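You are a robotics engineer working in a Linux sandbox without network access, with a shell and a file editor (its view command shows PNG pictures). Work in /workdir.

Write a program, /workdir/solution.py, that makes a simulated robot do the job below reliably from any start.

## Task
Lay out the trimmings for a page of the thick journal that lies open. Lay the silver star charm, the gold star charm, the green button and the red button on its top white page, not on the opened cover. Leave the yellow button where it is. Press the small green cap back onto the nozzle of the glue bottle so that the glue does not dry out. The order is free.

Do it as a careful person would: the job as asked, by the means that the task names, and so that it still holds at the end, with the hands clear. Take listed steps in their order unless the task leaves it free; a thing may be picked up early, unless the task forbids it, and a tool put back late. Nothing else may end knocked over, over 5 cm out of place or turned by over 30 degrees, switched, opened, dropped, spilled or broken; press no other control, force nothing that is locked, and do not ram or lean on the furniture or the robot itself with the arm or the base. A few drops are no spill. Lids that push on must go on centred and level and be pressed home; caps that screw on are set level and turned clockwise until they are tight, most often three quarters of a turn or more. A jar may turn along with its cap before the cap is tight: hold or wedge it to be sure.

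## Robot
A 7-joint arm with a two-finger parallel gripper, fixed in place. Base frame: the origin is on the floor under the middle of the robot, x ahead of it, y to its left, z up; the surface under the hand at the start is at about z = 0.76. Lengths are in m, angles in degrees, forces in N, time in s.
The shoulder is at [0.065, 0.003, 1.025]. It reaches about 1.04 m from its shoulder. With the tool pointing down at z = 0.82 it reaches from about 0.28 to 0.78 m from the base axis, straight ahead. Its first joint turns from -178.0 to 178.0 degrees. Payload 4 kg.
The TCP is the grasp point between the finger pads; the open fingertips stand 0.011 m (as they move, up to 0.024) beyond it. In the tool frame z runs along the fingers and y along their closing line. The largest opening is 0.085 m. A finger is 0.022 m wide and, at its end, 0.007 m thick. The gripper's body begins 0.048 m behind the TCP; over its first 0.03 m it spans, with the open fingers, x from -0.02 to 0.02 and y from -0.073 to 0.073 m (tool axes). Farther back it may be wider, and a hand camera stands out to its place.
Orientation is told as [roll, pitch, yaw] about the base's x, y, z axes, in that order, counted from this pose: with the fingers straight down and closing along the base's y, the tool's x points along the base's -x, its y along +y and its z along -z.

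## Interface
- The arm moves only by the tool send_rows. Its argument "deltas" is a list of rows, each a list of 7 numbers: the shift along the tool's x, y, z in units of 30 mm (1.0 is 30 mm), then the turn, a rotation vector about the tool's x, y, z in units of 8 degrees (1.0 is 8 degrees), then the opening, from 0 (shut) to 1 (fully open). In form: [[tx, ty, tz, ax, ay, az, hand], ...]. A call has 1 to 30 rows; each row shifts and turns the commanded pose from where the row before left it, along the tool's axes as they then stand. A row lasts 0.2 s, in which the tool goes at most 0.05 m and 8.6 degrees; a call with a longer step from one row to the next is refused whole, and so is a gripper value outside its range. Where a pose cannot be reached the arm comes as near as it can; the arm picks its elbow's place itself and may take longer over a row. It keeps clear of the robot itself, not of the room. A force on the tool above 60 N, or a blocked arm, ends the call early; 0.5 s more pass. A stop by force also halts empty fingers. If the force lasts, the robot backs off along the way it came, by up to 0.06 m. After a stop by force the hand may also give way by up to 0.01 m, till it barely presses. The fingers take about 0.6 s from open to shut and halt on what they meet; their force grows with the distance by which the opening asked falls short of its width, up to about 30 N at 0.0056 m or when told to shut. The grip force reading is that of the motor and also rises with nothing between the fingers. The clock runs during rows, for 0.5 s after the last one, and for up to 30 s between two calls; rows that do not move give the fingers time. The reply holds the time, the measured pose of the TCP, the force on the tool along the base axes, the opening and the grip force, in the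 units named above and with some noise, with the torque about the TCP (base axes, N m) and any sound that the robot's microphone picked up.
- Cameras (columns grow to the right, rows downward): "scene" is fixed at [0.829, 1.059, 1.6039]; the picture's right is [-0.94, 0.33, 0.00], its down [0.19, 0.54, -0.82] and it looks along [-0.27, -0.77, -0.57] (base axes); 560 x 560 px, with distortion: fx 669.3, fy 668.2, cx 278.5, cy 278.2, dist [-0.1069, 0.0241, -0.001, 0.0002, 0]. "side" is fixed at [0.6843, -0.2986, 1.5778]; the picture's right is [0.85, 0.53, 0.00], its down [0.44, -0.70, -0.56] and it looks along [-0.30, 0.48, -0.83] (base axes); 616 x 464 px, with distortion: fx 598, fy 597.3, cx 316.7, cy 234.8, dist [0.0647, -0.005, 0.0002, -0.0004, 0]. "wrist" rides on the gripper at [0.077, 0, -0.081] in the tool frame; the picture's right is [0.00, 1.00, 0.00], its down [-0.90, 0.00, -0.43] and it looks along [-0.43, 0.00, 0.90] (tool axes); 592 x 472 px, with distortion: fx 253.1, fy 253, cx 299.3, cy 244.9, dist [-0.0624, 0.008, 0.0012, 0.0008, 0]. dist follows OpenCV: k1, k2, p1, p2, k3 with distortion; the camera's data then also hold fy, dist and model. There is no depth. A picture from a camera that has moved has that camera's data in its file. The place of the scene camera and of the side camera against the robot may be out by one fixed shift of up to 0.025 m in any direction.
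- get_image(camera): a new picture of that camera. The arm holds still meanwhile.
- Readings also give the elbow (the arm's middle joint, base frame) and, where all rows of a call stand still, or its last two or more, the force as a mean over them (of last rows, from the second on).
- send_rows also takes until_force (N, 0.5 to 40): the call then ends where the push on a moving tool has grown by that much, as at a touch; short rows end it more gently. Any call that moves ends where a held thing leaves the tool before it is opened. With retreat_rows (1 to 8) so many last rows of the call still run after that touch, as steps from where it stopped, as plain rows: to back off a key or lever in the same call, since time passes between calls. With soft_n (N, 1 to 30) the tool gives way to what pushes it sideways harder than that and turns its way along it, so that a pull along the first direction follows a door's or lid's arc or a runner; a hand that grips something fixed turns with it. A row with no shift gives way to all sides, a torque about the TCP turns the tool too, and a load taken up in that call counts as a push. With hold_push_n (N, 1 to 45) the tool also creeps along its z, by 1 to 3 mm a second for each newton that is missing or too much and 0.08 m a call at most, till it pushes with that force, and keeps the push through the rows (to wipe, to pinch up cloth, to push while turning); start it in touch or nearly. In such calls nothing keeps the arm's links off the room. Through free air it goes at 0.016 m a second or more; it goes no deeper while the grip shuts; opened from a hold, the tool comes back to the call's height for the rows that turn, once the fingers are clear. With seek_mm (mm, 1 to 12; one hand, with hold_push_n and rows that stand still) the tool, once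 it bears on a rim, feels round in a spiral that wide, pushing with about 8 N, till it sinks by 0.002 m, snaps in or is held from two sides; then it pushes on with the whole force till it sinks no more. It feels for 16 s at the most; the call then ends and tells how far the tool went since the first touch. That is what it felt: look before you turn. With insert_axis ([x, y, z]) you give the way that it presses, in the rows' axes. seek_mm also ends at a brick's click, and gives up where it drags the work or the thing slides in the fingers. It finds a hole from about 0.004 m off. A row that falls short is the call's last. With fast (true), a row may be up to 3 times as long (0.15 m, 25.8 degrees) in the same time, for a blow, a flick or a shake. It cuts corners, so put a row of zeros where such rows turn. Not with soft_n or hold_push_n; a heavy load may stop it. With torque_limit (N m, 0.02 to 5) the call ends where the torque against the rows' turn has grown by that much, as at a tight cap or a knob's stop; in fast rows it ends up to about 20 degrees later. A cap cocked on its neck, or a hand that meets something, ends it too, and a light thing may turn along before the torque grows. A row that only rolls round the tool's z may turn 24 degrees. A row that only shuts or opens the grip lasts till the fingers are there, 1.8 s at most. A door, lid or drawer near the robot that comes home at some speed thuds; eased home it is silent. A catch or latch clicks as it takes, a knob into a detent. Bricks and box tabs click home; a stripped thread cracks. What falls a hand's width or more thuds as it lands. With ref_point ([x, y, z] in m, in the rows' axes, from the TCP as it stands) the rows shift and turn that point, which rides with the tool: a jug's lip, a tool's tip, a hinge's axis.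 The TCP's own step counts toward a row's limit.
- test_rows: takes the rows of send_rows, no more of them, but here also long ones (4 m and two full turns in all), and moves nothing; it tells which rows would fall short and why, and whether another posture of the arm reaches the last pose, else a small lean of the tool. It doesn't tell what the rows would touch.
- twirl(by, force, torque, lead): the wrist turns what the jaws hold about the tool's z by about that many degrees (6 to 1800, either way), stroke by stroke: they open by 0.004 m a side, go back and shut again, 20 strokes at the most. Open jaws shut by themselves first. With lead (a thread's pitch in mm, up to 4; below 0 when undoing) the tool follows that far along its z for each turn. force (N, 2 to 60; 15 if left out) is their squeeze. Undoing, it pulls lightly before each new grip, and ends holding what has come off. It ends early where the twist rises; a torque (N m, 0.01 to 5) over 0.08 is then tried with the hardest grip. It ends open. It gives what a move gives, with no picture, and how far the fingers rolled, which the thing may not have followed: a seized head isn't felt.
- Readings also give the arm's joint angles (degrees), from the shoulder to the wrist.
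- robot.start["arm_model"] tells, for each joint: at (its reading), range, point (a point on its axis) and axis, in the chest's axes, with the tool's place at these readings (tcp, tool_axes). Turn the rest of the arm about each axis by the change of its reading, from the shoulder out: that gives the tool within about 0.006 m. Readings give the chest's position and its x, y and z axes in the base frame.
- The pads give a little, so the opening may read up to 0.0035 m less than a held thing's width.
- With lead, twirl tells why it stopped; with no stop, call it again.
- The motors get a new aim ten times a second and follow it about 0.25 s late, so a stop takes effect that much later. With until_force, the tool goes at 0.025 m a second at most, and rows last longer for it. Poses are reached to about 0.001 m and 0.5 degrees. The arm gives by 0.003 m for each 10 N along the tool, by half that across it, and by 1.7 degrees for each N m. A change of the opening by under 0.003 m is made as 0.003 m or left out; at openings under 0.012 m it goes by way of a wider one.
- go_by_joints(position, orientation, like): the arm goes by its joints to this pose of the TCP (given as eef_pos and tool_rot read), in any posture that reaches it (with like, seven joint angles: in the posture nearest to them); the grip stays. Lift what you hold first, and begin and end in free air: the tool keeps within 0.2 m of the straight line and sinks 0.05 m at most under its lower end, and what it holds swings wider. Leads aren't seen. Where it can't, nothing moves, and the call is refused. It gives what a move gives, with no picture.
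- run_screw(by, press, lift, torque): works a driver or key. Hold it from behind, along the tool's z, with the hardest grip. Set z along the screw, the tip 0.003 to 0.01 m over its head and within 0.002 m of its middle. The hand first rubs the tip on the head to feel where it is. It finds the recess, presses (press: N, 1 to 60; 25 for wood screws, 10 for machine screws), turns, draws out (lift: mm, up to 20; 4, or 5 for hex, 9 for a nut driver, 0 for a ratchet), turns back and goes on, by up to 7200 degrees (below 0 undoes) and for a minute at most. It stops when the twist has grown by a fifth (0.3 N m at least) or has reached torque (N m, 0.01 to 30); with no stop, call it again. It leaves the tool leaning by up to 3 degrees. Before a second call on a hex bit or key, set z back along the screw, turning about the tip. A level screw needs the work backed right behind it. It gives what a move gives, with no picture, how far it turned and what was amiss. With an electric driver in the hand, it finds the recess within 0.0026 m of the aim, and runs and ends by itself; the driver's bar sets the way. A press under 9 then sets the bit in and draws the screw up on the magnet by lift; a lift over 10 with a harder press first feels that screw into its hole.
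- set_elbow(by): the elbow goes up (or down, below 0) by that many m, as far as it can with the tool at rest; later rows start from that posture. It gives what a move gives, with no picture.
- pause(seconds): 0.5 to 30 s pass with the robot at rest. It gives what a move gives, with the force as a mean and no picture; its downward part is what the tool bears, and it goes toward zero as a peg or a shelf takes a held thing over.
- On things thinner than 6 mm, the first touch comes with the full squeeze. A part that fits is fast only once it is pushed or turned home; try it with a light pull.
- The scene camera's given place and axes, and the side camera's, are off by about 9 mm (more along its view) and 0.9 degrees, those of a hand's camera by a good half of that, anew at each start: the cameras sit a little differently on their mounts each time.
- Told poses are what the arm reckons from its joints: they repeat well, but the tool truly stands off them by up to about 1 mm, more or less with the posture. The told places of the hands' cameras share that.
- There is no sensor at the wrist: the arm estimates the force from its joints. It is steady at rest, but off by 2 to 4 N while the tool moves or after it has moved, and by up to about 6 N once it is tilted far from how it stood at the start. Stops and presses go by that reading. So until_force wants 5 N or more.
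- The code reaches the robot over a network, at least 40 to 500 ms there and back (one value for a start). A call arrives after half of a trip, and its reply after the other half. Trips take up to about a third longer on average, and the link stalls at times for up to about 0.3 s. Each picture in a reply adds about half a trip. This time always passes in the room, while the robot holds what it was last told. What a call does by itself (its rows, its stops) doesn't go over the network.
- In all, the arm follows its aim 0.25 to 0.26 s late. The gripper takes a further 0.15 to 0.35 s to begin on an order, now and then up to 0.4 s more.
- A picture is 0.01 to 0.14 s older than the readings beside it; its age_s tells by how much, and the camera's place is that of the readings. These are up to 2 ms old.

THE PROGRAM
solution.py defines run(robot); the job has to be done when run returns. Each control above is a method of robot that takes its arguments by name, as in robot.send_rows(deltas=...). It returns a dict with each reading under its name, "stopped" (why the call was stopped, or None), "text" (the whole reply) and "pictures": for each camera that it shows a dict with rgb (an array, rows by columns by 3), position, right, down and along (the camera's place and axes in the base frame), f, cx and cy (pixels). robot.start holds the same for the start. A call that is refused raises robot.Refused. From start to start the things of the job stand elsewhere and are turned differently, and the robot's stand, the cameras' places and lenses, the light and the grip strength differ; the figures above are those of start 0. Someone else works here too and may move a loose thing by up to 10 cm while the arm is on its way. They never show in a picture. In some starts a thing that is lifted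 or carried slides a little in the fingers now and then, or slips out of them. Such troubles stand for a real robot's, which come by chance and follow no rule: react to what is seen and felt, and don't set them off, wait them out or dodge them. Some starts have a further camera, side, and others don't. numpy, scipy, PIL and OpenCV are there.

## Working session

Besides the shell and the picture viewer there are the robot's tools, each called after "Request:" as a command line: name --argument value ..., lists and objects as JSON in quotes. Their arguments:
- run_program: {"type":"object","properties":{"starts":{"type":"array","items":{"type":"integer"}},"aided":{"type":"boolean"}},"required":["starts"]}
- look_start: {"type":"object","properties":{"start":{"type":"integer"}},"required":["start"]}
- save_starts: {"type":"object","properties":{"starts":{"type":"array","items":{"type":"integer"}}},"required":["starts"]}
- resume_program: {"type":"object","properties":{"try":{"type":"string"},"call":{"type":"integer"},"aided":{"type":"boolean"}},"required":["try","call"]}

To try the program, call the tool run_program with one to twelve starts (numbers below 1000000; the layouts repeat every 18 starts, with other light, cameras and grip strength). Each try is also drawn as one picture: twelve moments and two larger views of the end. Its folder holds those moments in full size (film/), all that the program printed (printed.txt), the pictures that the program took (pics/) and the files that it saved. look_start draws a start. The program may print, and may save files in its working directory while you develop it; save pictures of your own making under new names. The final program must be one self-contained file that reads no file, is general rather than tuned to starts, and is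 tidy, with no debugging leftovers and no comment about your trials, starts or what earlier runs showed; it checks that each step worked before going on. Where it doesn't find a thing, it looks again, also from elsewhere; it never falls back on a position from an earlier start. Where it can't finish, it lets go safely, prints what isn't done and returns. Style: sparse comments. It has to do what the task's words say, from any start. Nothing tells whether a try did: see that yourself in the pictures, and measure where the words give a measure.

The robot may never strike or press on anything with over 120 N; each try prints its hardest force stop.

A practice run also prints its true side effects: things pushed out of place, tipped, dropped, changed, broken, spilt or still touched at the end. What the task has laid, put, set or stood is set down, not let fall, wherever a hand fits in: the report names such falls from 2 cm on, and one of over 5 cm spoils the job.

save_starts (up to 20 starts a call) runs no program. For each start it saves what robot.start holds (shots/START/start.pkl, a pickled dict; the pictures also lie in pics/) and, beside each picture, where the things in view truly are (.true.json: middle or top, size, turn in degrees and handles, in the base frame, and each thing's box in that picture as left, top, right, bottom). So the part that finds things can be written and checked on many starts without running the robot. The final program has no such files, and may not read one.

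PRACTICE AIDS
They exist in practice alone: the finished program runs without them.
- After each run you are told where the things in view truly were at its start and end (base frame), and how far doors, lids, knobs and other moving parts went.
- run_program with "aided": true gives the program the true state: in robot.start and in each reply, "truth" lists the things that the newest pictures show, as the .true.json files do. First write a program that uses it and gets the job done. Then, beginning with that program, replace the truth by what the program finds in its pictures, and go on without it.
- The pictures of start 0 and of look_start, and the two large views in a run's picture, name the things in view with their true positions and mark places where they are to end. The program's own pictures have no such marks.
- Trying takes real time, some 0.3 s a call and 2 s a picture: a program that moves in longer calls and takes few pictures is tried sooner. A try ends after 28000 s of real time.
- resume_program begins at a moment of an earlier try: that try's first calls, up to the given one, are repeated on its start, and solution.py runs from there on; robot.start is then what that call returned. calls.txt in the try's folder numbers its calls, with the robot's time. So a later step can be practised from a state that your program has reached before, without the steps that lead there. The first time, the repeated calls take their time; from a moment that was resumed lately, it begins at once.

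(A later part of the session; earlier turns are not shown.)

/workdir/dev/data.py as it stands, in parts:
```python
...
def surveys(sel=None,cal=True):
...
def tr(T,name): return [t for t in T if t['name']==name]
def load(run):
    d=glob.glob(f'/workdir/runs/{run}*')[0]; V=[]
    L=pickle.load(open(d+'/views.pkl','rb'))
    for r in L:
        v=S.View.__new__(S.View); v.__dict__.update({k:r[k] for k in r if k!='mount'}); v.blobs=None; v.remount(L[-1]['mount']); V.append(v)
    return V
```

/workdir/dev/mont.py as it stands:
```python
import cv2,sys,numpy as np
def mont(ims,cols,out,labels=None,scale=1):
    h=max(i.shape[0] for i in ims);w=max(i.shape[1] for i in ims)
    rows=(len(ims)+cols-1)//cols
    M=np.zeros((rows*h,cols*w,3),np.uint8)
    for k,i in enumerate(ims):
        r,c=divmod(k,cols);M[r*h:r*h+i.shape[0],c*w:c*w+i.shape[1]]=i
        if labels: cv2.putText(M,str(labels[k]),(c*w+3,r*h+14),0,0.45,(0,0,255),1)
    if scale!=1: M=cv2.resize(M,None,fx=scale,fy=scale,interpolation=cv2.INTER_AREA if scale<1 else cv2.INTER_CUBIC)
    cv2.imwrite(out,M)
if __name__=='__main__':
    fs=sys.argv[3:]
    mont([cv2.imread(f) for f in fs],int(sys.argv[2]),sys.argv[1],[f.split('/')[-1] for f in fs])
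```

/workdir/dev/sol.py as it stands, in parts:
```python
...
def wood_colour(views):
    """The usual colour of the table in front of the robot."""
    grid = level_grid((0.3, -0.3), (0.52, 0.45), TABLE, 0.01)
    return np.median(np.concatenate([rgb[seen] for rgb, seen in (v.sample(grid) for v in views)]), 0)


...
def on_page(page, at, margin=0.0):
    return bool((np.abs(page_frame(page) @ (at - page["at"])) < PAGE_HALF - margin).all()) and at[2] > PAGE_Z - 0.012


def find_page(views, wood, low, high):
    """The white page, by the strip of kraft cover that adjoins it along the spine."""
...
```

View /workdir/m_scene0.png

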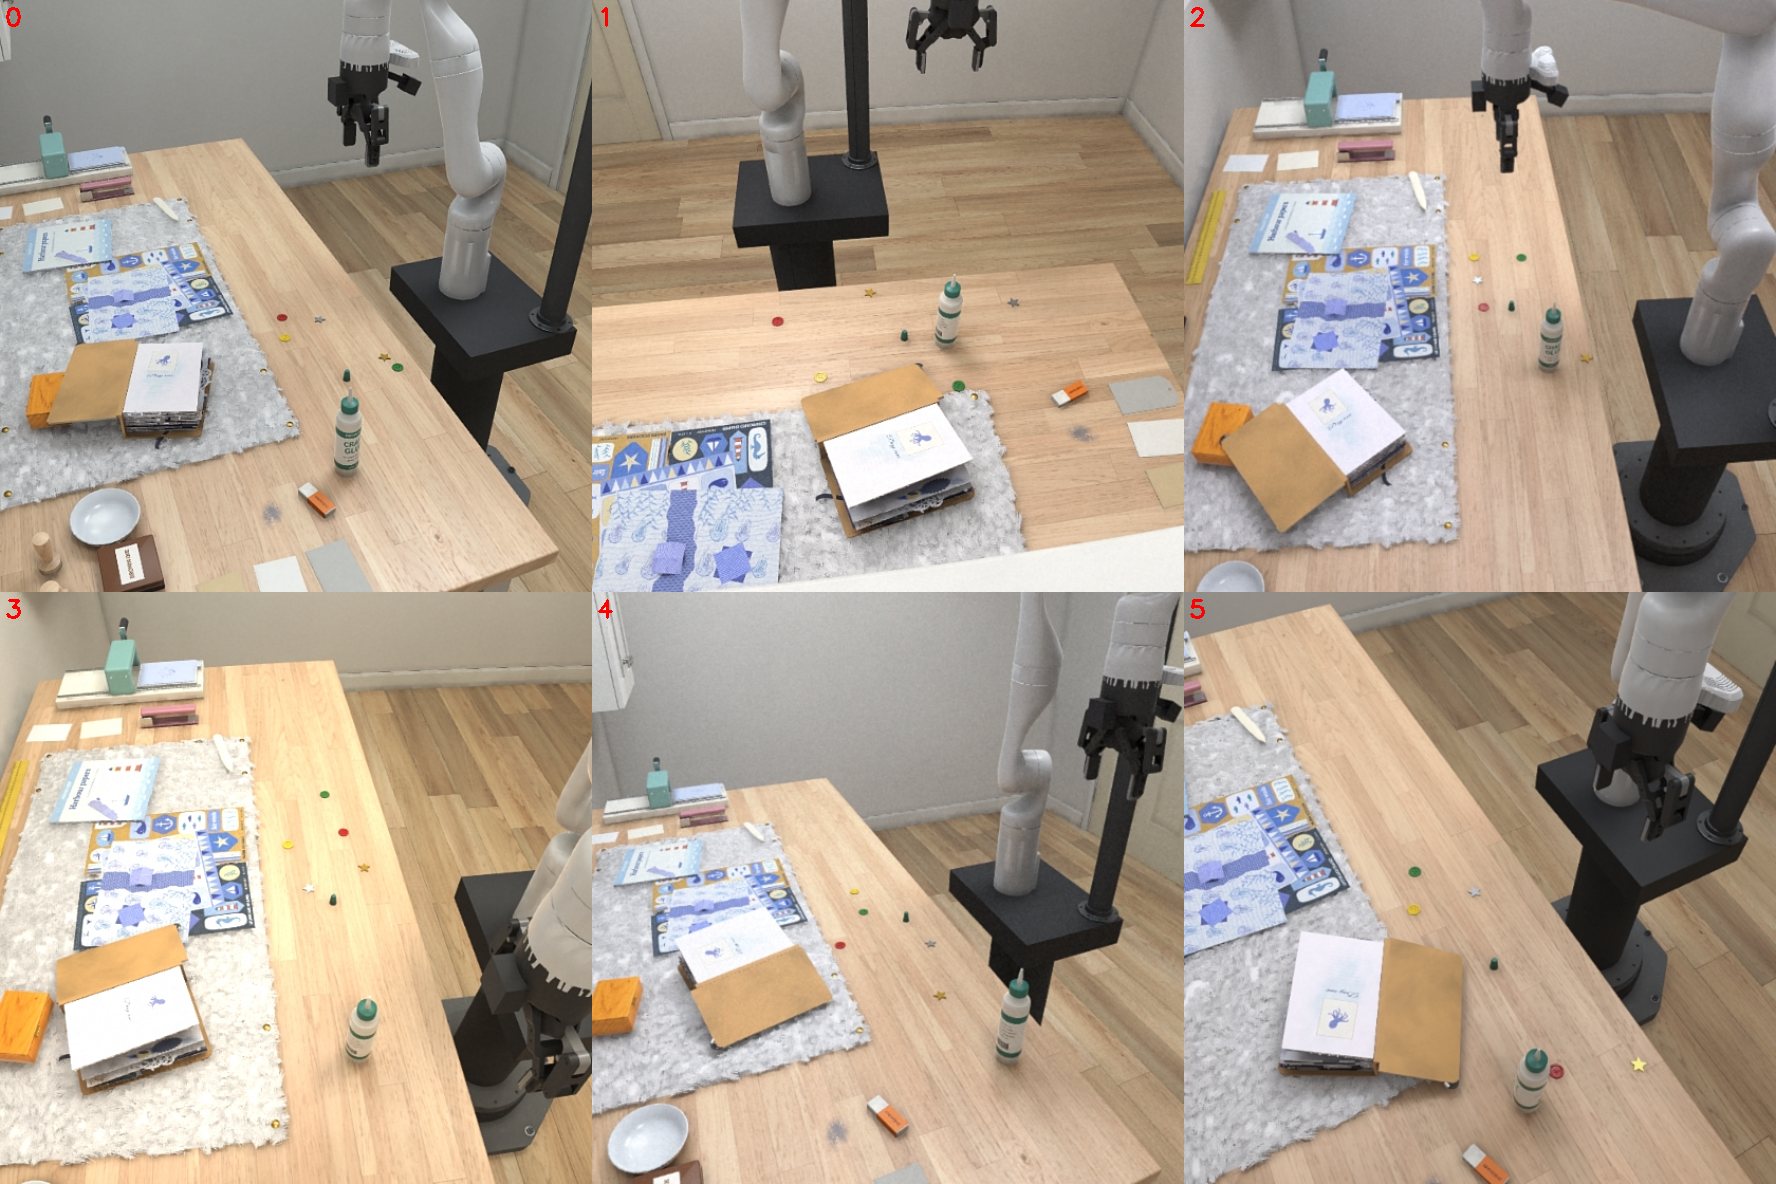

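```bash
cd /workdir && cat > dev/t_names.py <<'E'
from data import *
import collections
for s,d,V,T in surveys([18,23]):
    print(s)
    for t in T: print('  ',{k:(np.round(v,3).tolist() if isinstance(v,(list,float)) and not (isinstance(v,list) and v and isinstance(v[0],(dict,str))) else v) for k,v in t.items() if k not in('box','boxes','camera')})
E
cd dev && python t_names.py | cut -c1-260
```

```text
18
   {'name': 'star charm', 'centre': [0.402, 0.028, 0.761], 'size': [0.022, 0.023, 0.003], 'yaw': 16.0, 'tilt': 0, 'foot_top_z': [0.76, 0.763]}
   {'name': "journal's first page", 'top': [0.729, 0.163, 0.822], 'size': [0.096, 0.15], 'yaw': 162.0}
   {'name': 'button', 'centre': [0.469, -0.004, 0.762], 'size': [0.022, 0.021, 0.004], 'yaw': 71.0, 'tilt': 0, 'foot_top_z': [0.76, 0.764]}
   {'name': 'button', 'centre': [0.32, 0.214, 0.762], 'size': [0.022, 0.021, 0.004], 'yaw': -123.0, 'tilt': 0, 'foot_top_z': [0.76, 0.764]}
   {'name': 'star charm', 'centre': [0.329, 0.18, 0.761], 'size': [0.022, 0.023, 0.003], 'yaw': 136.0, 'tilt': 0, 'foot_top_z': [0.76, 0.763]}
   {'name': 'glue bottle', 'centre': [0.504, 0.405, 0.845], 'size': [0.038, 0.038, 0.17], 'yaw': -77.0, 'tilt': 0, 'foot_top_z': [0.76, 0.93]}
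   {'name': 'glue cap', 'centre': [0.42, 0.211, 0.771], 'size': [0.014, 0.014, 0.021], 'yaw': -90.0, 'tilt': 0, 'foot_top_z': [0.76, 0.781]}
   {'name': 'eraser', 'centre': [0.57, 0.45, 0.766], 'size': [0.062, 0.022, 0.012], 'yaw': -70.0, 'tilt': 0, 'foot_top_z': [0.76, 0.772]}
   {'name': 'button', 'centre': [0.485, 0.061, 0.762], 'size': [0.022, 0.021, 0.004], 'yaw': -90.0, 'tilt': 0, 'foot_top_z': [0.76, 0.764]}
   {'name': 'first journal insert', 'centre': [0.736, 0.162, 0.817], 'handles': [[0.677, 0.18, 0.819]], 'moves': 'turns', 'axis': [0.3, 0.95, 0.0], 'pivot': [0.793, 0.146, 0.812], 'now': -0.0, 'shut_open': [0.0, 180.0]}
   {'name': 'second journal insert', 'centre': [0.734, 0.16, 0.806], 'handles': [[0.675, 0.18, 0.808]], 'moves': 'turns', 'axis': [0.3, 0.95, 0.0], 'pivot': [0.793, 0.146, 0.8], 'now': -0.0, 'shut_open': [0.0, 175.0]}
   {'name': 'third journal insert', 'centre': [0.731, 0.161, 0.794], 'handles': [[0.67, 0.181, 0.796]], 'moves': 'turns', 'axis': [0.3, 0.95, 0.0], 'pivot': [0.793, 0.146, 0.788], 'now': -0.0, 'shut_open': [0.0, 160.0]}
   {'name': 'journal', 'centre': [0.735, 0.167, 0.78], 'size': [0.17, 0.224, 0.014], 'yaw': 147.0, 'tilt': 0, 'foot_top_z': [0.773, 0.787]}
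   {'name': 'blank hang tag', 'centre': [0.585, 0.58, 0.761], 'size': [0.11, 0.06, 0.002], 'yaw': -88.0, 'tilt': 0, 'foot_top_z': [0.76, 0.762]}
   {'name': 'blank hang tag', 'centre': [0.665, 0.58, 0.761], 'size': [0.11, 0.06, 0.002], 'yaw': -94.0, 'tilt': 0, 'foot_top_z': [0.76, 0.762]}
   {'name': 'journal cover', 'centre': [0.847, 0.123, 0.815], 'handles': [[0.901, 0.105, 0.809]], 'moves': 'turns', 'axis': [0.3, 0.95, 0.0], 'pivot': [0.793, 0.146, 0.824], 'now': 185.8, 'shut_open': [0.0, 190.0]}
   {'name': 'seahorse chipboard shape', 'centre': [0.61, -0.051, 0.775], 'size': [0.029, 0.071, 0.001], 'yaw': -90.0, 'tilt': 0, 'foot_top_z': [0.774, 0.775]}
   {'name': 'lighthouse chipboard shape', 'centre': [0.612, -0.08, 0.775], 'size': [0.028, 0.071, 0.001], 'yaw': -90.0, 'tilt': 0, 'foot_top_z': [0.774, 0.775]}
   {'name': 'sailing boat chipboard shape', 'centre': [0.598, -0.117, 0.775], 'size': [0.044, 0.04, 0.001], 'yaw': -90.0, 'tilt': 0, 'foot_top_z': [0.774, 0.775]}
   {'name': 'kelp chipboard shape', 'centre': [0.6, -0.161, 0.775], 'size': [0.037, 0.037, 0.001], 'yaw': -90.0, 'tilt': 0, 'foot_top_z': [0.774, 0.775]}
   {'name': 'jellyfish chipboard shape', 'centre': [0.705, -0.058, 0.775], 'size': [0.054, 0.101, 0.001], 'yaw': -90.0, 'tilt': 0, 'foot_top_z': [0.774, 0.775]}
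   {'name': 'starfish sticker', 'centre': [0.621, -0.242, 0.774], 'corners': [[0.651, -0.268, 0.774], [0.651, -0.216, 0.774], [0.601, -0.216, 0.774], [0.601, -0.268, 0.774]], 'top_z': 0.774, 'own_corners': [[0.601, -0.216, 0.774], [0.601, -0.268, 0.774], [0.65
   {'name': 'kelp sticker', 'centre': [0.593, -0.304, 0.774], 'corners': [[0.607, -0.332, 0.774], [0.607, -0.275, 0.774], [0.579, -0.275, 0.774], [0.579, -0.332, 0.774]], 'top_z': 0.774, 'own_corners': [[0.579, -0.275, 0.774], [0.579, -0.332, 0.774], [0.607, -
   {'name': 'fair winds sticker', 'centre': [0.626, -0.304, 0.774], 'corners': [[0.638, -0.332, 0.774], [0.638, -0.275, 0.774], [0.614, -0.275, 0.774], [0.614, -0.332, 0.774]], 'top_z': 0.774, 'own_corners': [[0.614, -0.275, 0.774], [0.614, -0.332, 0.774], [0.
   {'name': 'herring sticker', 'centre': [0.67, -0.305, 0.774], 'corners': [[0.694, -0.333, 0.774], [0.694, -0.277, 0.774], [0.646, -0.277, 0.774], [0.646, -0.333, 0.774]], 'top_z': 0.774, 'own_corners': [[0.646, -0.277, 0.774], [0.646, -0.333, 0.774], [0.694,
   {'name': 'rope border sticker', 'centre': [0.721, -0.195, 0.774], 'corners': [[0.865, -0.2, 0.774], [0.865, -0.189, 0.774], [0.578, -0.189, 0.774], [0.578, -0.2, 0.774]], 'top_z': 0.774, 'own_corners': [[0.578, -0.189, 0.774], [0.578, -0.2, 0.774], [0.865, 
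   {'name': 'wave border sticker', 'centre': [0.721, -0.207, 0.774], 'corners': [[0.865, -0.213, 0.774], [0.865, -0.202, 0.774], [0.578, -0.202, 0.774], [0.578, -0.213, 0.774]], 'top_z': 0.774, 'own_corners': [[0.578, -0.202, 0.774], [0.578, -0.213, 0.774], [0
   {'name': 'bone folder', 'centre': [0.6, -0.521, 0.776], 'size': [0.151, 0.02, 0.006], 'yaw': -78.0, 'tilt': 0, 'foot_top_z': [0.773, 0.779]}
   {'name': 'anchor sticker', 'centre': [0.725, -0.306, 0.774], 'corners': [[0.749, -0.322, 0.774], [0.749, -0.289, 0.774], [0.701, -0.289, 0.774], [0.701, -0.322, 0.774]], 'top_z': 0.774, 'own_corners': [[0.701, -0.289, 0.774], [0.701, -0.322, 0.774], [0.749,
   {'name': 'sticker sheet', 'centre': [0.717, -0.263, 0.773], 'corners': [[0.87, -0.339, 0.773], [0.87, -0.187, 0.773], [0.565, -0.187, 0.773], [0.565, -0.339, 0.773]], 'top_z': 0.773, 'own_corners': [[0.565, -0.187, 0.773], [0.565, -0.339, 0.773], [0.87, -0.
   {'name': 'blank hang tag', 'centre': [0.74, 0.58, 0.761], 'size': [0.11, 0.06, 0.002], 'yaw': -87.0, 'tilt': 0, 'foot_top_z': [0.76, 0.762]}
   {'name': 'trinket box lid', 'centre': [0.923, 0.121, 0.804], 'handles': [[0.888, 0.139, 0.804]], 'moves': 'turns', 'axis': [0.16, 0.99, 0.0], 'pivot': [0.958, 0.116, 0.801], 'now': -0.0, 'shut_open': [0.0, 110.0]}
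   {'name': 'wooden trinket box', 'centre': [0.923, 0.121, 0.787], 'size': [0.1, 0.07, 0.028], 'yaw': -99.0, 'tilt': 0, 'foot_top_z': [0.773, 0.801]}
   {'name': 'striped paper square', 'centre': [0.772, -0.081, 0.777], 'corners': [[0.798, -0.094, 0.777], [0.785, -0.055, 0.777], [0.746, -0.068, 0.777], [0.76, -0.107, 0.777]], 'top_z': 0.777, 'own_corners': [[0.746, -0.068, 0.777], [0.76, -0.107, 0.777], [0.
   {'name': 'octopus paper square', 'centre': [0.774, -0.08, 0.776], 'corners': [[0.8, -0.066, 0.776], [0.76, -0.055, 0.776], [0.749, -0.094, 0.776], [0.788, -0.106, 0.776]], 'top_z': 0.776, 'own_corners': [[0.76, -0.055, 0.776], [0.749, -0.094, 0.776], [0.788
23
   {'name': 'star charm', 'centre': [0.431, 0.108, 0.761], 'size': [0.022, 0.023, 0.003], 'yaw': -100.0, 'tilt': 0, 'foot_top_z': [0.76, 0.763]}
   {'name': "journal's first page", 'top': [0.704, 0.222, 0.838], 'size': [0.096, 0.15], 'yaw': -27.0}
   {'name': 'button', 'centre': [0.474, 0.432, 0.762], 'size': [0.022, 0.021, 0.004], 'yaw': -4.0, 'tilt': 0, 'foot_top_z': [0.76, 0.764]}
   {'name': 'button', 'centre': [0.501, 0.026, 0.762], 'size': [0.022, 0.021, 0.004], 'yaw': 18.0, 'tilt': 0, 'foot_top_z': [0.76, 0.764]}
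   {'name': 'star charm', 'centre': [0.369, 0.478, 0.761], 'size': [0.022, 0.023, 0.003], 'yaw': 20.0, 'tilt': 0, 'foot_top_z': [0.76, 0.763]}
   {'name': 'glue bottle', 'centre': [0.53, 0.447, 0.845], 'size': [0.038, 0.038, 0.17], 'yaw': 134.0, 'tilt': 0, 'foot_top_z': [0.76, 0.93]}
   {'name': 'journal cover', 'centre': [0.602, 0.279, 0.796], 'handles': [[0.556, 0.303, 0.773]], 'moves': 'turns', 'axis': [-0.46, -0.89, 0.0], 'pivot': [0.646, 0.25, 0.823], 'now': 190.0, 'shut_open': [0.0, 190.0]}
   {'name': 'glue cap', 'centre': [0.47, 0.247, 0.771], 'size': [0.014, 0.014, 0.021], 'yaw': -90.0, 'tilt': 0, 'foot_top_z': [0.76, 0.781]}
   {'name': 'first journal insert', 'centre': [0.699, 0.224, 0.832], 'handles': [[0.752, 0.198, 0.848]], 'moves': 'turns', 'axis': [-0.46, -0.89, 0.0], 'pivot': [0.649, 0.248, 0.812], 'now': 14.1, 'shut_open': [0.0, 180.0]}
   {'name': 'second journal insert', 'centre': [0.704, 0.224, 0.806], 'handles': [[0.759, 0.195, 0.808]], 'moves': 'turns', 'axis': [-0.46, -0.89, 0.0], 'pivot': [0.649, 0.248, 0.8], 'now': -0.0, 'shut_open': [0.0, 175.0]}
   {'name': 'third journal insert', 'centre': [0.707, 0.223, 0.794], 'handles': [[0.764, 0.193, 0.796]], 'moves': 'turns', 'axis': [-0.46, -0.89, 0.0], 'pivot': [0.649, 0.248, 0.788], 'now': -0.0, 'shut_open': [0.0, 160.0]}
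   {'name': 'journal', 'centre': [0.702, 0.218, 0.78], 'size': [0.17, 0.224, 0.014], 'yaw': -43.0, 'tilt': 0, 'foot_top_z': [0.773, 0.787]}
   {'name': 'button', 'centre': [0.535, 0.097, 0.762], 'size': [0.022, 0.021, 0.004], 'yaw': -90.0, 'tilt': 0, 'foot_top_z': [0.76, 0.764]}
   {'name': 'eraser', 'centre': [0.62, 0.5, 0.766], 'size': [0.062, 0.022, 0.012], 'yaw': -70.0, 'tilt': 0, 'foot_top_z': [0.76, 0.772]}
   {'name': 'seahorse chipboard shape', 'centre': [0.66, -0.001, 0.775], 'size': [0.029, 0.071, 0.001], 'yaw': -90.0, 'tilt': 0, 'foot_top_z': [0.774, 0.775]}
   {'name': 'blank hang tag', 'centre': [0.635, 0.63, 0.761], 'size': [0.11, 0.06, 0.002], 'yaw': -88.0, 'tilt': 0, 'foot_top_z': [0.76, 0.762]}
   {'name': 'lighthouse chipboard shape', 'centre': [0.662, -0.03, 0.775], 'size': [0.028, 0.071, 0.001], 'yaw': -90.0, 'tilt': 0, 'foot_top_z': [0.774, 0.775]}
   {'name': 'sailing boat chipboard shape', 'centre': [0.648, -0.067, 0.775], 'size': [0.044, 0.04, 0.001], 'yaw': -90.0, 'tilt': 0, 'foot_top_z': [0.774, 0.775]}
   {'name': 'kelp chipboard shape', 'centre': [0.65, -0.111, 0.775], 'size': [0.037, 0.037, 0.001], 'yaw': -90.0, 'tilt': 0, 'foot_top_z': [0.774, 0.775]}
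   {'name': 'kelp sticker', 'centre': [0.643, -0.254, 0.774], 'corners': [[0.657, -0.282, 0.774], [0.657, -0.225, 0.774], [0.629, -0.225, 0.774], [0.629, -0.282, 0.774]], 'top_z': 0.774, 'own_corners': [[0.629, -0.225, 0.774], [0.629, -0.282, 0.774], [0.657, -
   {'name': 'starfish sticker', 'centre': [0.671, -0.192, 0.774], 'corners': [[0.701, -0.218, 0.774], [0.701, -0.167, 0.774], [0.651, -0.166, 0.774], [0.651, -0.218, 0.774]], 'top_z': 0.774, 'own_corners': [[0.651, -0.166, 0.774], [0.651, -0.218, 0.774], [0.70
   {'name': 'fair winds sticker', 'centre': [0.676, -0.254, 0.774], 'corners': [[0.688, -0.282, 0.774], [0.688, -0.225, 0.774], [0.664, -0.225, 0.774], [0.664, -0.282, 0.774]], 'top_z': 0.774, 'own_corners': [[0.664, -0.225, 0.774], [0.664, -0.282, 0.774], [0.
   {'name': 'herring sticker', 'centre': [0.72, -0.255, 0.774], 'corners': [[0.744, -0.283, 0.774], [0.744, -0.228, 0.774], [0.696, -0.228, 0.774], [0.696, -0.283, 0.774]], 'top_z': 0.774, 'own_corners': [[0.696, -0.228, 0.774], [0.696, -0.283, 0.774], [0.744,
   {'name': 'sticker sheet', 'centre': [0.767, -0.213, 0.773], 'corners': [[0.92, -0.289, 0.773], [0.92, -0.137, 0.773], [0.615, -0.137, 0.773], [0.615, -0.289, 0.773]], 'top_z': 0.773, 'own_corners': [[0.615, -0.137, 0.773], [0.615, -0.289, 0.773], [0.92, -0.
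   {'name': 'wave border sticker', 'centre': [0.771, -0.157, 0.774], 'corners': [[0.915, -0.163, 0.774], [0.915, -0.152, 0.774], [0.628, -0.152, 0.774], [0.628, -0.163, 0.774]], 'top_z': 0.774, 'own_corners': [[0.628, -0.152, 0.774], [0.628, -0.163, 0.774], [0
   {'name': 'bone folder', 'centre': [0.65, -0.471, 0.776], 'size': [0.151, 0.02, 0.006], 'yaw': -78.0, 'tilt': 0, 'foot_top_z': [0.773, 0.779]}
   {'name': 'anchor sticker', 'centre': [0.775, -0.256, 0.774], 'corners': [[0.799, -0.272, 0.774], [0.799, -0.239, 0.774], [0.751, -0.239, 0.774], [0.751, -0.272, 0.774]], 'top_z': 0.774, 'own_corners': [[0.751, -0.239, 0.774], [0.751, -0.272, 0.774], [0.799,
   {'name': 'blank hang tag', 'centre': [0.715, 0.63, 0.761], 'size': [0.11, 0.06, 0.002], 'yaw': -94.0, 'tilt': 0, 'foot_top_z': [0.76, 0.762]}
   {'name': 'jellyfish chipboard shape', 'centre': [0.755, -0.008, 0.775], 'size': [0.054, 0.101, 0.001], 'yaw': -90.0, 'tilt': 0, 'foot_top_z': [0.774, 0.775]}
   {'name': 'chipboard backing board', 'centre': [0.767, -0.052, 0.773], 'size': [0.166, 0.312, 0.001], 'yaw': -90.0, 'tilt': 0, 'foot_top_z': [0.773, 0.774]}
```

```bash
cd /workdir && cat > dev/t_names.py <<'E'
from data import *
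for s,d,V,T in surveys():
    g=lambda n:(tr(T,n) or [{}])[0]
    p=g("journal's first page"); i=g('first journal insert'); c=g('journal cover'); b=g('glue bottle')
    things=[t['centre'] for t in T if t['name'] in('star charm','button','glue cap')]
    db=min(np.hypot(*(np.array(t[:2])-b['centre'][:2])) for t in things)
    print(s,'page',p.get('top'),p.get('yaw'),'now',i.get('now'),'h',i.get('handles'),'cover',c.get('now'),c.get('handles'),'bottle',b['centre'][:2],'near %.3f'%db)
E
cd dev && python t_names.py | cut -c1-260; cd ..; grep -n "" runs/009_start5/log.txt | grep -v "send\|look\|bottle T" | cut -c1-200 | head -50
```

```text
18 page [0.729, 0.163, 0.822] 162.0 now -0.0 h [[0.677, 0.18, 0.819]] cover 185.8 [[0.901, 0.105, 0.809]] bottle [0.504, 0.405] near 0.211
19 page [0.769, 0.149, 0.84] 14.0 now 15.7 h [[0.821, 0.163, 0.852]] cover 190.0 [[0.606, 0.112, 0.77]] bottle [0.535, 0.268] near 0.072
20 page [0.715, 0.171, 0.822] -142.0 now -0.0 h [[0.672, 0.137, 0.819]] cover 186.0 [[0.859, 0.281, 0.808]] bottle [0.366, 0.039] near 0.073
21 page [0.746, 0.143, 0.834] 106.0 now 10.7 h [[0.731, 0.195, 0.842]] cover 190.0 [[0.791, -0.024, 0.779]] bottle [0.428, 0.2] near 0.281
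22 page [0.715, 0.124, 0.835] -74.0 now 11.5 h [[0.73, 0.072, 0.843]] cover 190.0 [[0.673, 0.291, 0.778]] bottle [0.365, 0.466] near 0.165
23 page [0.704, 0.222, 0.838] -27.0 now 14.1 h [[0.752, 0.198, 0.848]] cover 190.0 [[0.556, 0.303, 0.773]] bottle [0.53, 0.447] near 0.058
24 page [0.716, 0.074, 0.835] -74.0 now 11.5 h [[0.73, 0.021, 0.843]] cover 190.0 [[0.673, 0.241, 0.778]] bottle [0.432, 0.341] near 0.142
25 page [0.77, 0.183, 0.835] -60.0 now 11.3 h [[0.797, 0.136, 0.843]] cover 190.0 [[0.688, 0.335, 0.778]] bottle [0.421, 0.184] near 0.072
26 page [0.667, 0.243, 0.833] 71.0 now 9.9 h [[0.684, 0.295, 0.84]] cover 190.0 [[0.608, 0.08, 0.781]] bottle [0.35, 0.279] near 0.130
27 page [0.766, 0.18, 0.822] -151.0 now -0.0 h [[0.717, 0.153, 0.819]] cover 186.4 [[0.926, 0.263, 0.807]] bottle [0.39, 0.357] near 0.234
28 page [0.716, 0.124, 0.835] -74.0 now 11.5 h [[0.73, 0.071, 0.843]] cover 190.0 [[0.673, 0.291, 0.778]] bottle [0.466, 0.453] near 0.086
29 page [0.759, 0.235, 0.835] 104.0 now 11.3 h [[0.746, 0.288, 0.843]] cover 190.0 [[0.797, 0.067, 0.778]] bottle [0.395, 0.164] near 0.146
30 page [0.705, 0.139, 0.836] -29.0 now 12.5 h [[0.753, 0.113, 0.845]] cover 190.0 [[0.557, 0.224, 0.776]] bottle [0.41, -0.113] near 0.062
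31 page [0.743, 0.196, 0.835] 5.0 now 11.3 h [[0.797, 0.2, 0.843]] cover 190.0 [[0.571, 0.186, 0.778]] bottle [0.377, 0.304] near 0.149
32 page [0.772, 0.237, 0.836] -49.0 now 11.9 h [[0.808, 0.197, 0.844]] cover 190.0 [[0.662, 0.369, 0.777]] bottle [0.567, 0.403] near 0.110
33 page [0.766, 0.169, 0.835] 91.0 now 11.3 h [[0.765, 0.223, 0.843]] cover 190.0 [[0.766, -0.003, 0.778]] bottle [0.543, 0.139] near 0.134
34 page [0.73, 0.198, 0.836] -87.0 now 12.5 h [[0.732, 0.143, 0.845]] cover 190.0 [[0.726, 0.369, 0.776]] bottle [0.554, 0.281] near 0.276
35 page [0.679, 0.132, 0.834] 107.0 now 10.6 h [[0.663, 0.184, 0.841]] cover 190.0 [[0.725, -0.035, 0.779]] bottle [0.367, 0.148] near 0.129
23:page 6.6s True ([0.7037, 0.2242, 0.822], 333, 0.95)
25:stock 11.8s [('yellow button', [0.5355, 0.0978, 0.762], 0.92, None), ('red button', [0.4745, 0.4332, 0.762], 0.9, None), ('green button', [0.5015, 0.0269, 0.762], 0.89, None), ('star', [0.3682, 0.4
26:  way [0.3682, 0.479, 0.7834] 39.2396 0.0 0.0 cost 0.0438 rank 0
33:  again star ([-0.5, -0.9, 0.0], 0.88)
39:DONE pick [] False
40:  way [0.6622, 0.1937, 0.8454] 17.8318 0.0 0.0 cost 0.0 rank 0
44:page 0.9s True ([0.7058, 0.2258, 0.822], 333, 0.97)
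47:stopped in row 14: the 
51:  again star ([0.1, -0.2, 0.0], 0.86)
54:DONE lay ['star'] False
55:  way [0.4316, 0.1097, 0.7834] 28.4447 0.0 0.0 cost 0.0265 rank 0
58:  bottle False [0.5303, 0.4475, 0.8985]
61:  again star ([-0.9, -0.3, 0.0], 0.92)
69:DONE pick ['star'] False
70:  way [0.705, 0.1743, 0.8454] 15.1256 0.0 0.0 cost 0.0 rank 0
74:page 0.8s True ([0.7085, 0.2245, 0.822], 333, 0.98)
80:  again star ([0.8, 0.1, 0.0], 0.9)
83:DONE lay ['star', 'star'] False
84:  way [0.5015, 0.0269, 0.7834] 15.4809 0.0 0.0 cost 0.0004 rank 0
87:  bottle False [0.5305, 0.4476, 0.8985]
90:  again green button ([-0.1, -0.3, 0.0], 0.94)
98:DONE pick ['star', 'star'] False
99:  way [0.6881, 0.2351, 0.8454] 20.5217 0.0 0.0 cost 0.0 rank 0
103:page 0.8s True ([0.7087, 0.2257, 0.822], 333, 0.98)
109:  again green button ([-0.3, 0.6, 0.0], 0.9)
112:DONE lay ['star', 'star', 'green button'] False
113:  way [0.4706, 0.4361, 0.7852] 142.2614 -12.0 0.0 cost 5.6545 rank 0
119:  again red button ([-0.7, -0.5, 0.0], 0.97)
125:  ! pick Trouble('the red button was not caught')
135:stock 4.5s [('yellow button', [0.5355, 0.0978, 0.762], 0.92, None), ('red button', [0.4775, 0.4345, 0.762], 0.91, None), ('cap', [0.4702, 0.2472, 0.7705], 0.84, None)] bottle [0.5301, 0.4477, 0.89
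136:  way [0.4737, 0.4374, 0.7852] 142.1401 -12.0 0.0 cost 7.0997 rank 0
143:  again red button ([-0.1, 0.3, 0.0], 0.97)
148:  ! pick Trouble('the red button was not caught')
158:stock 3.6s [('yellow button', [0.5355, 0.0978, 0.762], 0.92, None), ('red button', [0.4798, 0.436, 0.762], 0.91, None), ('cap', [0.4702, 0.2459, 0.7705], 0.82, None)] bottle [0.5303, 0.4478, 0.897
159:  way [0.472, 0.4435, 0.7852] 136.0822 -12.0 0.006 cost 9.1579 rank 0
165:  again red button ([-0.1, 0.2, 0.0], 0.96)
170:  ! pick Trouble('the red button was not caught')
180:stock 2.8s [('yellow button', [0.5355, 0.0978, 0.762], 0.92, None), ('cap', [0.4702, 0.2459, 0.7705], 0.82, None), ('red button', [0.4811, 0.4363, 0.762], 0.9, None)] bottle [0.5302, 0.4477, 0.897
181:  way [0.4733, 0.4438, 0.7852] 136.0144 -12.0 0.006 cost 10.0285 rank 0
188:  again red button ([0.0, 0.0, 0.0], 0.97)
193:  ! pick Trouble('the red button was not caught')
203:stock 3.8s [('yellow button', [0.5355, 0.0978, 0.762], 0.92, None), ('cap', [0.4702, 0.2459, 0.7705], 0.82, None), ('red button', [0.4824, 0.4362, 0.762], 0.91, None)] bottle [0.5302, 0.4478, 0.89
204:  ! choose Trouble('no way to reach it')
205:  ! pick Trouble('no way to reach it')
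213:stock 3.7s [('yellow button', [0.5355, 0.0978, 0.762], 0.92, None), ('cap', [0.4702, 0.2459, 0.7705], 0.82, None), ('red button', [0.4825, 0.4361, 0.762], 0.91, None)] bottle [0.5303, 0.4477, 0.89
214:  ! choose Trouble('no way to reach it')
215:  ! pick Trouble('no way to reach it')
223:stock 3.5s [('yellow button', [0.5355, 0.0978, 0.762], 0.92, None), ('cap', [0.4702, 0.2459, 0.7705], 0.82, None), ('red button', [0.4825, 0.4363, 0.762], 0.91, None)] bottle [0.5304, 0.4479, 0.89
224:  ! choose Trouble('no way to reach it')
225:  ! pick Trouble('no way to reach it')
```

```bash
cd /workdir && grep -h -A1 "until_force" runs/009_start5/log.txt runs/009_start3/log.txt | grep -v "^--" | sed 's/ q \[[^]]*\]//' | cut -c1-190 | head -44; sed -n 45,49p runs/009_start5/log.txt; tail -5 runs/009_start5/calls.txt | cut -c1-200
```

```text
    send 4 {'until_force': 6} at [0.3677, 0.478, 0.7836] turn 39 lean 0.4 w 0.0288 F [0.0, -1.6, 1.1] t 73.7 stopped in row 4: the force on the tool changed by as much as was aske 
    send 2  at [0.3678, 0.4783, 0.7841] turn 39 lean 0.4 w 0.0221 F [0.5, 0.0, 1.5] t 75.4  
    send 14 {'until_force': 6} at [0.6622, 0.1925, 0.8461] turn 18 lean -0.3 w 0.0216 F [-1.4, -1.1, 0.7] t 89.9 stopped in row 14: the force on the tool changed by as much as was ask : thud
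stopped in row 14: the 
    send 4 {'until_force': 6} at [0.4308, 0.1092, 0.7836] turn 29 lean -0.1 w 0.0283 F [-1.0, 0.5, -0.6] t 105.6 stopped in row 4: the force on the tool changed by as much as was aske 
    send 2  at [0.4309, 0.1093, 0.784] turn 29 lean -0.1 w 0.0221 F [-0.9, 0.8, 0.3] t 107.1  
    send 14 {'until_force': 6} at [0.7047, 0.1749, 0.8461] turn 15 lean 0.1 w 0.0221 F [-0.9, -0.6, 1.3] t 118.5 stopped in row 13: the force on the tool changed by as much as was ask 
    send 2  at [0.7047, 0.175, 0.8461] turn 15 lean 0.1 w 0.0288 F [-0.7, -0.6, 0.9] t 120.0  
    send 4 {'until_force': 6} at [0.5011, 0.026, 0.7834] turn 16 lean -0.1 w 0.0288 F [1.2, -1.4, 1.2] t 135.5 stopped in row 4: the force on the tool changed by as much as was aske 
    send 2  at [0.5012, 0.026, 0.7838] turn 16 lean -0.1 w 0.0216 F [0.9, -1.1, 3.3] t 137.7  
    send 14 {'until_force': 6} at [0.6871, 0.2353, 0.8462] turn 20 lean -0.2 w 0.0216 F [-0.1, 0.3, 0.0] t 149.3 stopped in row 14: the force on the tool changed by as much as was ask 
    send 2  at [0.6872, 0.2353, 0.8461] turn 20 lean -0.2 w 0.0283 F [-0.2, 0.4, -0.7] t 150.6  
    send 4 {'until_force': 6} at [0.4701, 0.4351, 0.7852] turn 142 lean -12.3 w 0.0283 F [-1.6, -0.2, -0.2] t 167.1 stopped in row 4: the force on the tool changed by as much as was aske 
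    send 2  at [0.4709, 0.4362, 0.7883] turn 142 lean -12.2 w 0.0 F [-0.7, -0.3, 3.5] t 168.8  
    send 4 {'until_force': 6} at [0.4737, 0.4376, 0.785] turn 142 lean -12.0 w 0.0283 F [-0.3, 0.8, -1.3] t 202.8 stopped in row 4: the force on the tool changed by as much as was aske 
    send 2  at [0.4744, 0.4385, 0.7884] turn 142 lean -12.0 w 0.0 F [0.2, 1.1, 2.8] t 204.5  
    send 4 {'until_force': 6} at [0.4718, 0.4435, 0.7854] turn 136 lean -11.7 w 0.0288 F [-0.9, -1.0, 0.3] t 235.1 stopped in row 4: the force on the tool changed by as much as was aske 
    send 2  at [0.4722, 0.4444, 0.7872] turn 136 lean -11.7 w 0.0 F [-1.3, -0.7, 2.7] t 236.6  
    send 4 {'until_force': 6} at [0.4734, 0.444, 0.7851] turn 136 lean -11.6 w 0.0283 F [-1.0, -1.3, 0.0] t 267.3 stopped in row 4: the force on the tool changed by as much as was aske 
    send 2  at [0.4735, 0.4446, 0.7872] turn 136 lean -11.6 w 0.0 F [0.4, -0.8, 2.9] t 269.0  
    send 6 {'until_force': 6} at [0.4694, 0.2472, 0.7893] turn 145 lean -0.2 w 0.0216 F [-0.7, -1.1, 0.2] t 363.9  
    send 2  at [0.4694, 0.2471, 0.7894] turn 145 lean -0.2 w 0.0125 F [-0.7, -1.1, 0.3] t 365.4  
    send 9 {'until_force': 6} at [0.5298, 0.4483, 0.9422] turn 43 lean -0.2 w 0.0125 F [0.1, 0.5, 1.8] t 378.3 stopped in row 8: the force on the tool changed by as much as was aske 
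    send 1  at [0.5299, 0.4483, 0.9421] turn 43 lean -0.1 w 0.0125 F [-0.4, 0.2, 3.8] t 379.2  
    send 4 {'until_force': 6} at [0.4565, -0.1168, 0.7845] turn 14 lean -0.0 w 0.0285 F [0.4, -0.1, 0.6] t 74.1 stopped in row 4: the force on the tool changed by as much as was aske 
    send 2  at [0.4564, -0.1168, 0.7849] turn 14 lean 0.1 w 0.022 F [0.6, 0.0, 2.5] t 75.7  
    send 14 {'until_force': 6} at [0.6895, 0.1494, 0.8477] turn 14 lean -0.4 w 0.022 F [-0.4, -0.4, 0.8] t 91.1 stopped in row 14: the force on the tool changed by as much as was ask : thud
stopped in row 14: the 
    send 4 {'until_force': 6} at [0.3467, -0.1558, 0.7843] turn 25 lean -0.2 w 0.0288 F [-1.2, -0.3, 2.3] t 107.2 stopped in row 4: the force on the tool changed by as much as was aske 
    send 2  at [0.347, -0.1558, 0.7847] turn 25 lean -0.2 w 0.022 F [-0.2, -0.7, 2.1] t 108.7  
    send 14 {'until_force': 6} at [0.7053, 0.106, 0.8475] turn 10 lean -0.2 w 0.022 F [-0.1, -0.5, 1.9] t 121.6 stopped in row 14: the force on the tool changed by as much as was ask 
    send 2  at [0.7054, 0.1062, 0.8475] turn 10 lean 0.0 w 0.0285 F [-0.2, 0.1, 1.1] t 123.2  
    send 4 {'until_force': 6} at [0.3909, -0.3703, 0.7845] turn 12 lean -0.0 w 0.0285 F [-0.6, -1.2, 0.6] t 139.9 stopped in row 4: the force on the tool changed by as much as was aske 
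    send 2  at [0.391, -0.3702, 0.785] turn 12 lean -0.0 w 0.022 F [-0.9, -0.4, 0.8] t 141.4  
    send 14 {'until_force': 6} at [0.7354, 0.1648, 0.8478] turn 14 lean -0.2 w 0.022 F [0.0, -0.4, 0.5] t 155.8 stopped in row 14: the force on the tool changed by as much as was ask 
    send 2  at [0.7356, 0.1647, 0.8476] turn 14 lean -0.7 w 0.0285 F [-0.3, -0.2, 0.8] t 157.4  
    send 4 {'until_force': 6} at [0.3709, -0.2534, 0.7844] turn 15 lean 0.0 w 0.0285 F [-0.6, -1.2, 1.5] t 172.7 stopped in row 4: the force on the tool changed by as much as was aske 
    send 2  at [0.3712, -0.2536, 0.7848] turn 15 lean 0.1 w 0.0215 F [0.5, -0.6, 1.9] t 174.5  
    send 14 {'until_force': 6} at [0.7492, 0.1226, 0.8481] turn 10 lean 3.0 w 0.0215 F [-0.5, 0.8, 1.5] t 188.7 stopped in row 14: the force on the tool changed by as much as was ask 
    send 2  at [0.7494, 0.1227, 0.8476] turn 10 lean 3.0 w 0.0285 F [-0.2, 0.2, 1.5] t 191.2  
    send 6 {'until_force': 6} at [0.4195, -0.081, 0.7886] turn 108 lean 0.1 w 0.0213 F [-0.1, -1.0, 0.5] t 218.9  
    send 2  at [0.4195, -0.081, 0.7888] turn 108 lean 0.1 w 0.0125 F [0.1, -1.1, 0.7] t 220.4  
    send 9 {'until_force': 6} at [0.4268, 0.2, 0.9441] turn 28 lean -0.2 w 0.0115 F [-0.6, -0.9, 1.6] t 235.1 stopped in row 7: the force on the tool changed by as much as was aske 
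    send 1  at [0.4271, 0.2002, 0.944] turn 28 lean -0.1 w 0.0115 F [-0.8, -1.1, 4.7] t 236.0  
    send 4  at [0.6627, 0.1929, 0.8904] turn 18 lean -0.2 w 0.0221 F [-0.6, -1.1, 0.0] q [22, 52, 10, 54, -8, 75, 4] t 86.5  
    send 14 {'until_force': 6} at [0.6622, 0.1925, 0.8461] turn 18 lean -0.3 w 0.0216 F [-1.4, -1.1, 0.7] q [22, 54, 9, 58, -8, 69, 5] t 89.9 stopped in row 14: the force on the tool changed by as much as was ask : thud
stopped in row 14: the 
    send 2  at [0.6623, 0.1924, 0.8461] turn 18 lean -0.3 w 0.0283 F [-1.1, -1.2, 0.0] q [22, 54, 9, 58, -8, 69, 5] t 91.4  
    send 3  at [0.6617, 0.1937, 0.8911] turn 18 lean -0.2 w 0.0283 F [-0.2, -0.7, -0.9] q [22, 52, 10, 54, -8, 75, 4] t 92.7  
221 388.9 s send_rows
222 390.8 s send_rows
223 391.0 s get_image
224 392.3 s send_rows
225 395.4 s send_rows
```

```bash
cd /workdir && cp -r src src_v1 && cat > dev/t_lowpage.py <<'E'
from data import *
import time
for run in ['009_start1','009_start3','009_start5','009_start6']:
    V=load(run); wood=S.wood_colour(V[:11]); P=S.find_page(V[:11],wood,*S.AREA)
    print(run,P['at'],round(np.degrees(P['turn'])))
    for i,v in enumerate(V):
        if v.tool[0][2]<0.9 and S.on_page(P,v.tool[0]):
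            p=S.find_page([v],wood,P['at'][:2]-0.11,P['at'][:2]+0.11)
            print('  ',i,v.tool[0],p and (((p['at']-P['at'])*1000).round(0),round(np.degrees(p['turn']-P['turn'])),round(p['score'],2)))
E
cd dev && python t_lowpage.py
```

```text
009_start1 [0.7657 0.1543 0.822 ] 14
   14 [0.7419 0.1483 0.8897] (array([6., 0., 0.]), 0, 0.68)
   18 [0.7328 0.1895 0.891 ] (array([ 7., -3.,  0.]), 1, 0.73)
   22 [0.7582 0.102  0.8909] (array([6., 4., 0.]), -1, 0.67)
   26 [0.7877 0.1583 0.8915] (array([ 29., -38.,   0.]), 13, 0.56)
009_start3 [0.7398 0.1406 0.822 ] 106
   14 [0.6892 0.1494 0.8905] (array([4., 4., 0.]), 1, 0.98)
   18 [0.7052 0.107  0.8897] (array([-3.,  2.,  0.]), 0, 0.99)
   22 [0.7357 0.1661 0.8903] (array([2., 4., 0.]), 0, 0.97)
   26 [0.7484 0.1211 0.8901] (array([7., 5., 0.]), 1, 0.89)
009_start5 [0.7037 0.2242 0.822 ] 333
   14 [0.6617 0.1937 0.8911] (array([ 6., -1.,  0.]), 0, 0.96)
   18 [0.7049 0.1737 0.8902] (array([8., 0., 0.]), 1, 0.83)
   22 [0.6877 0.235  0.8908] (array([7., 0., 0.]), 0, 0.97)
009_start6 [0.7146 0.0747 0.822 ] 286
   19 [0.664  0.0844 0.8907] (array([11., -2.,  0.]), -1, 0.97)
   23 [0.6799 0.0414 0.8894] (array([ 3., -5.,  0.]), -1, 0.98)
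   27 [0.7132 0.094  0.8902] (array([ 5., -3.,  0.]), -1, 0.89)
   42 [0.7226 0.0506 0.8906] (array([ 5., -4.,  0.]), -1, 0.91)
```

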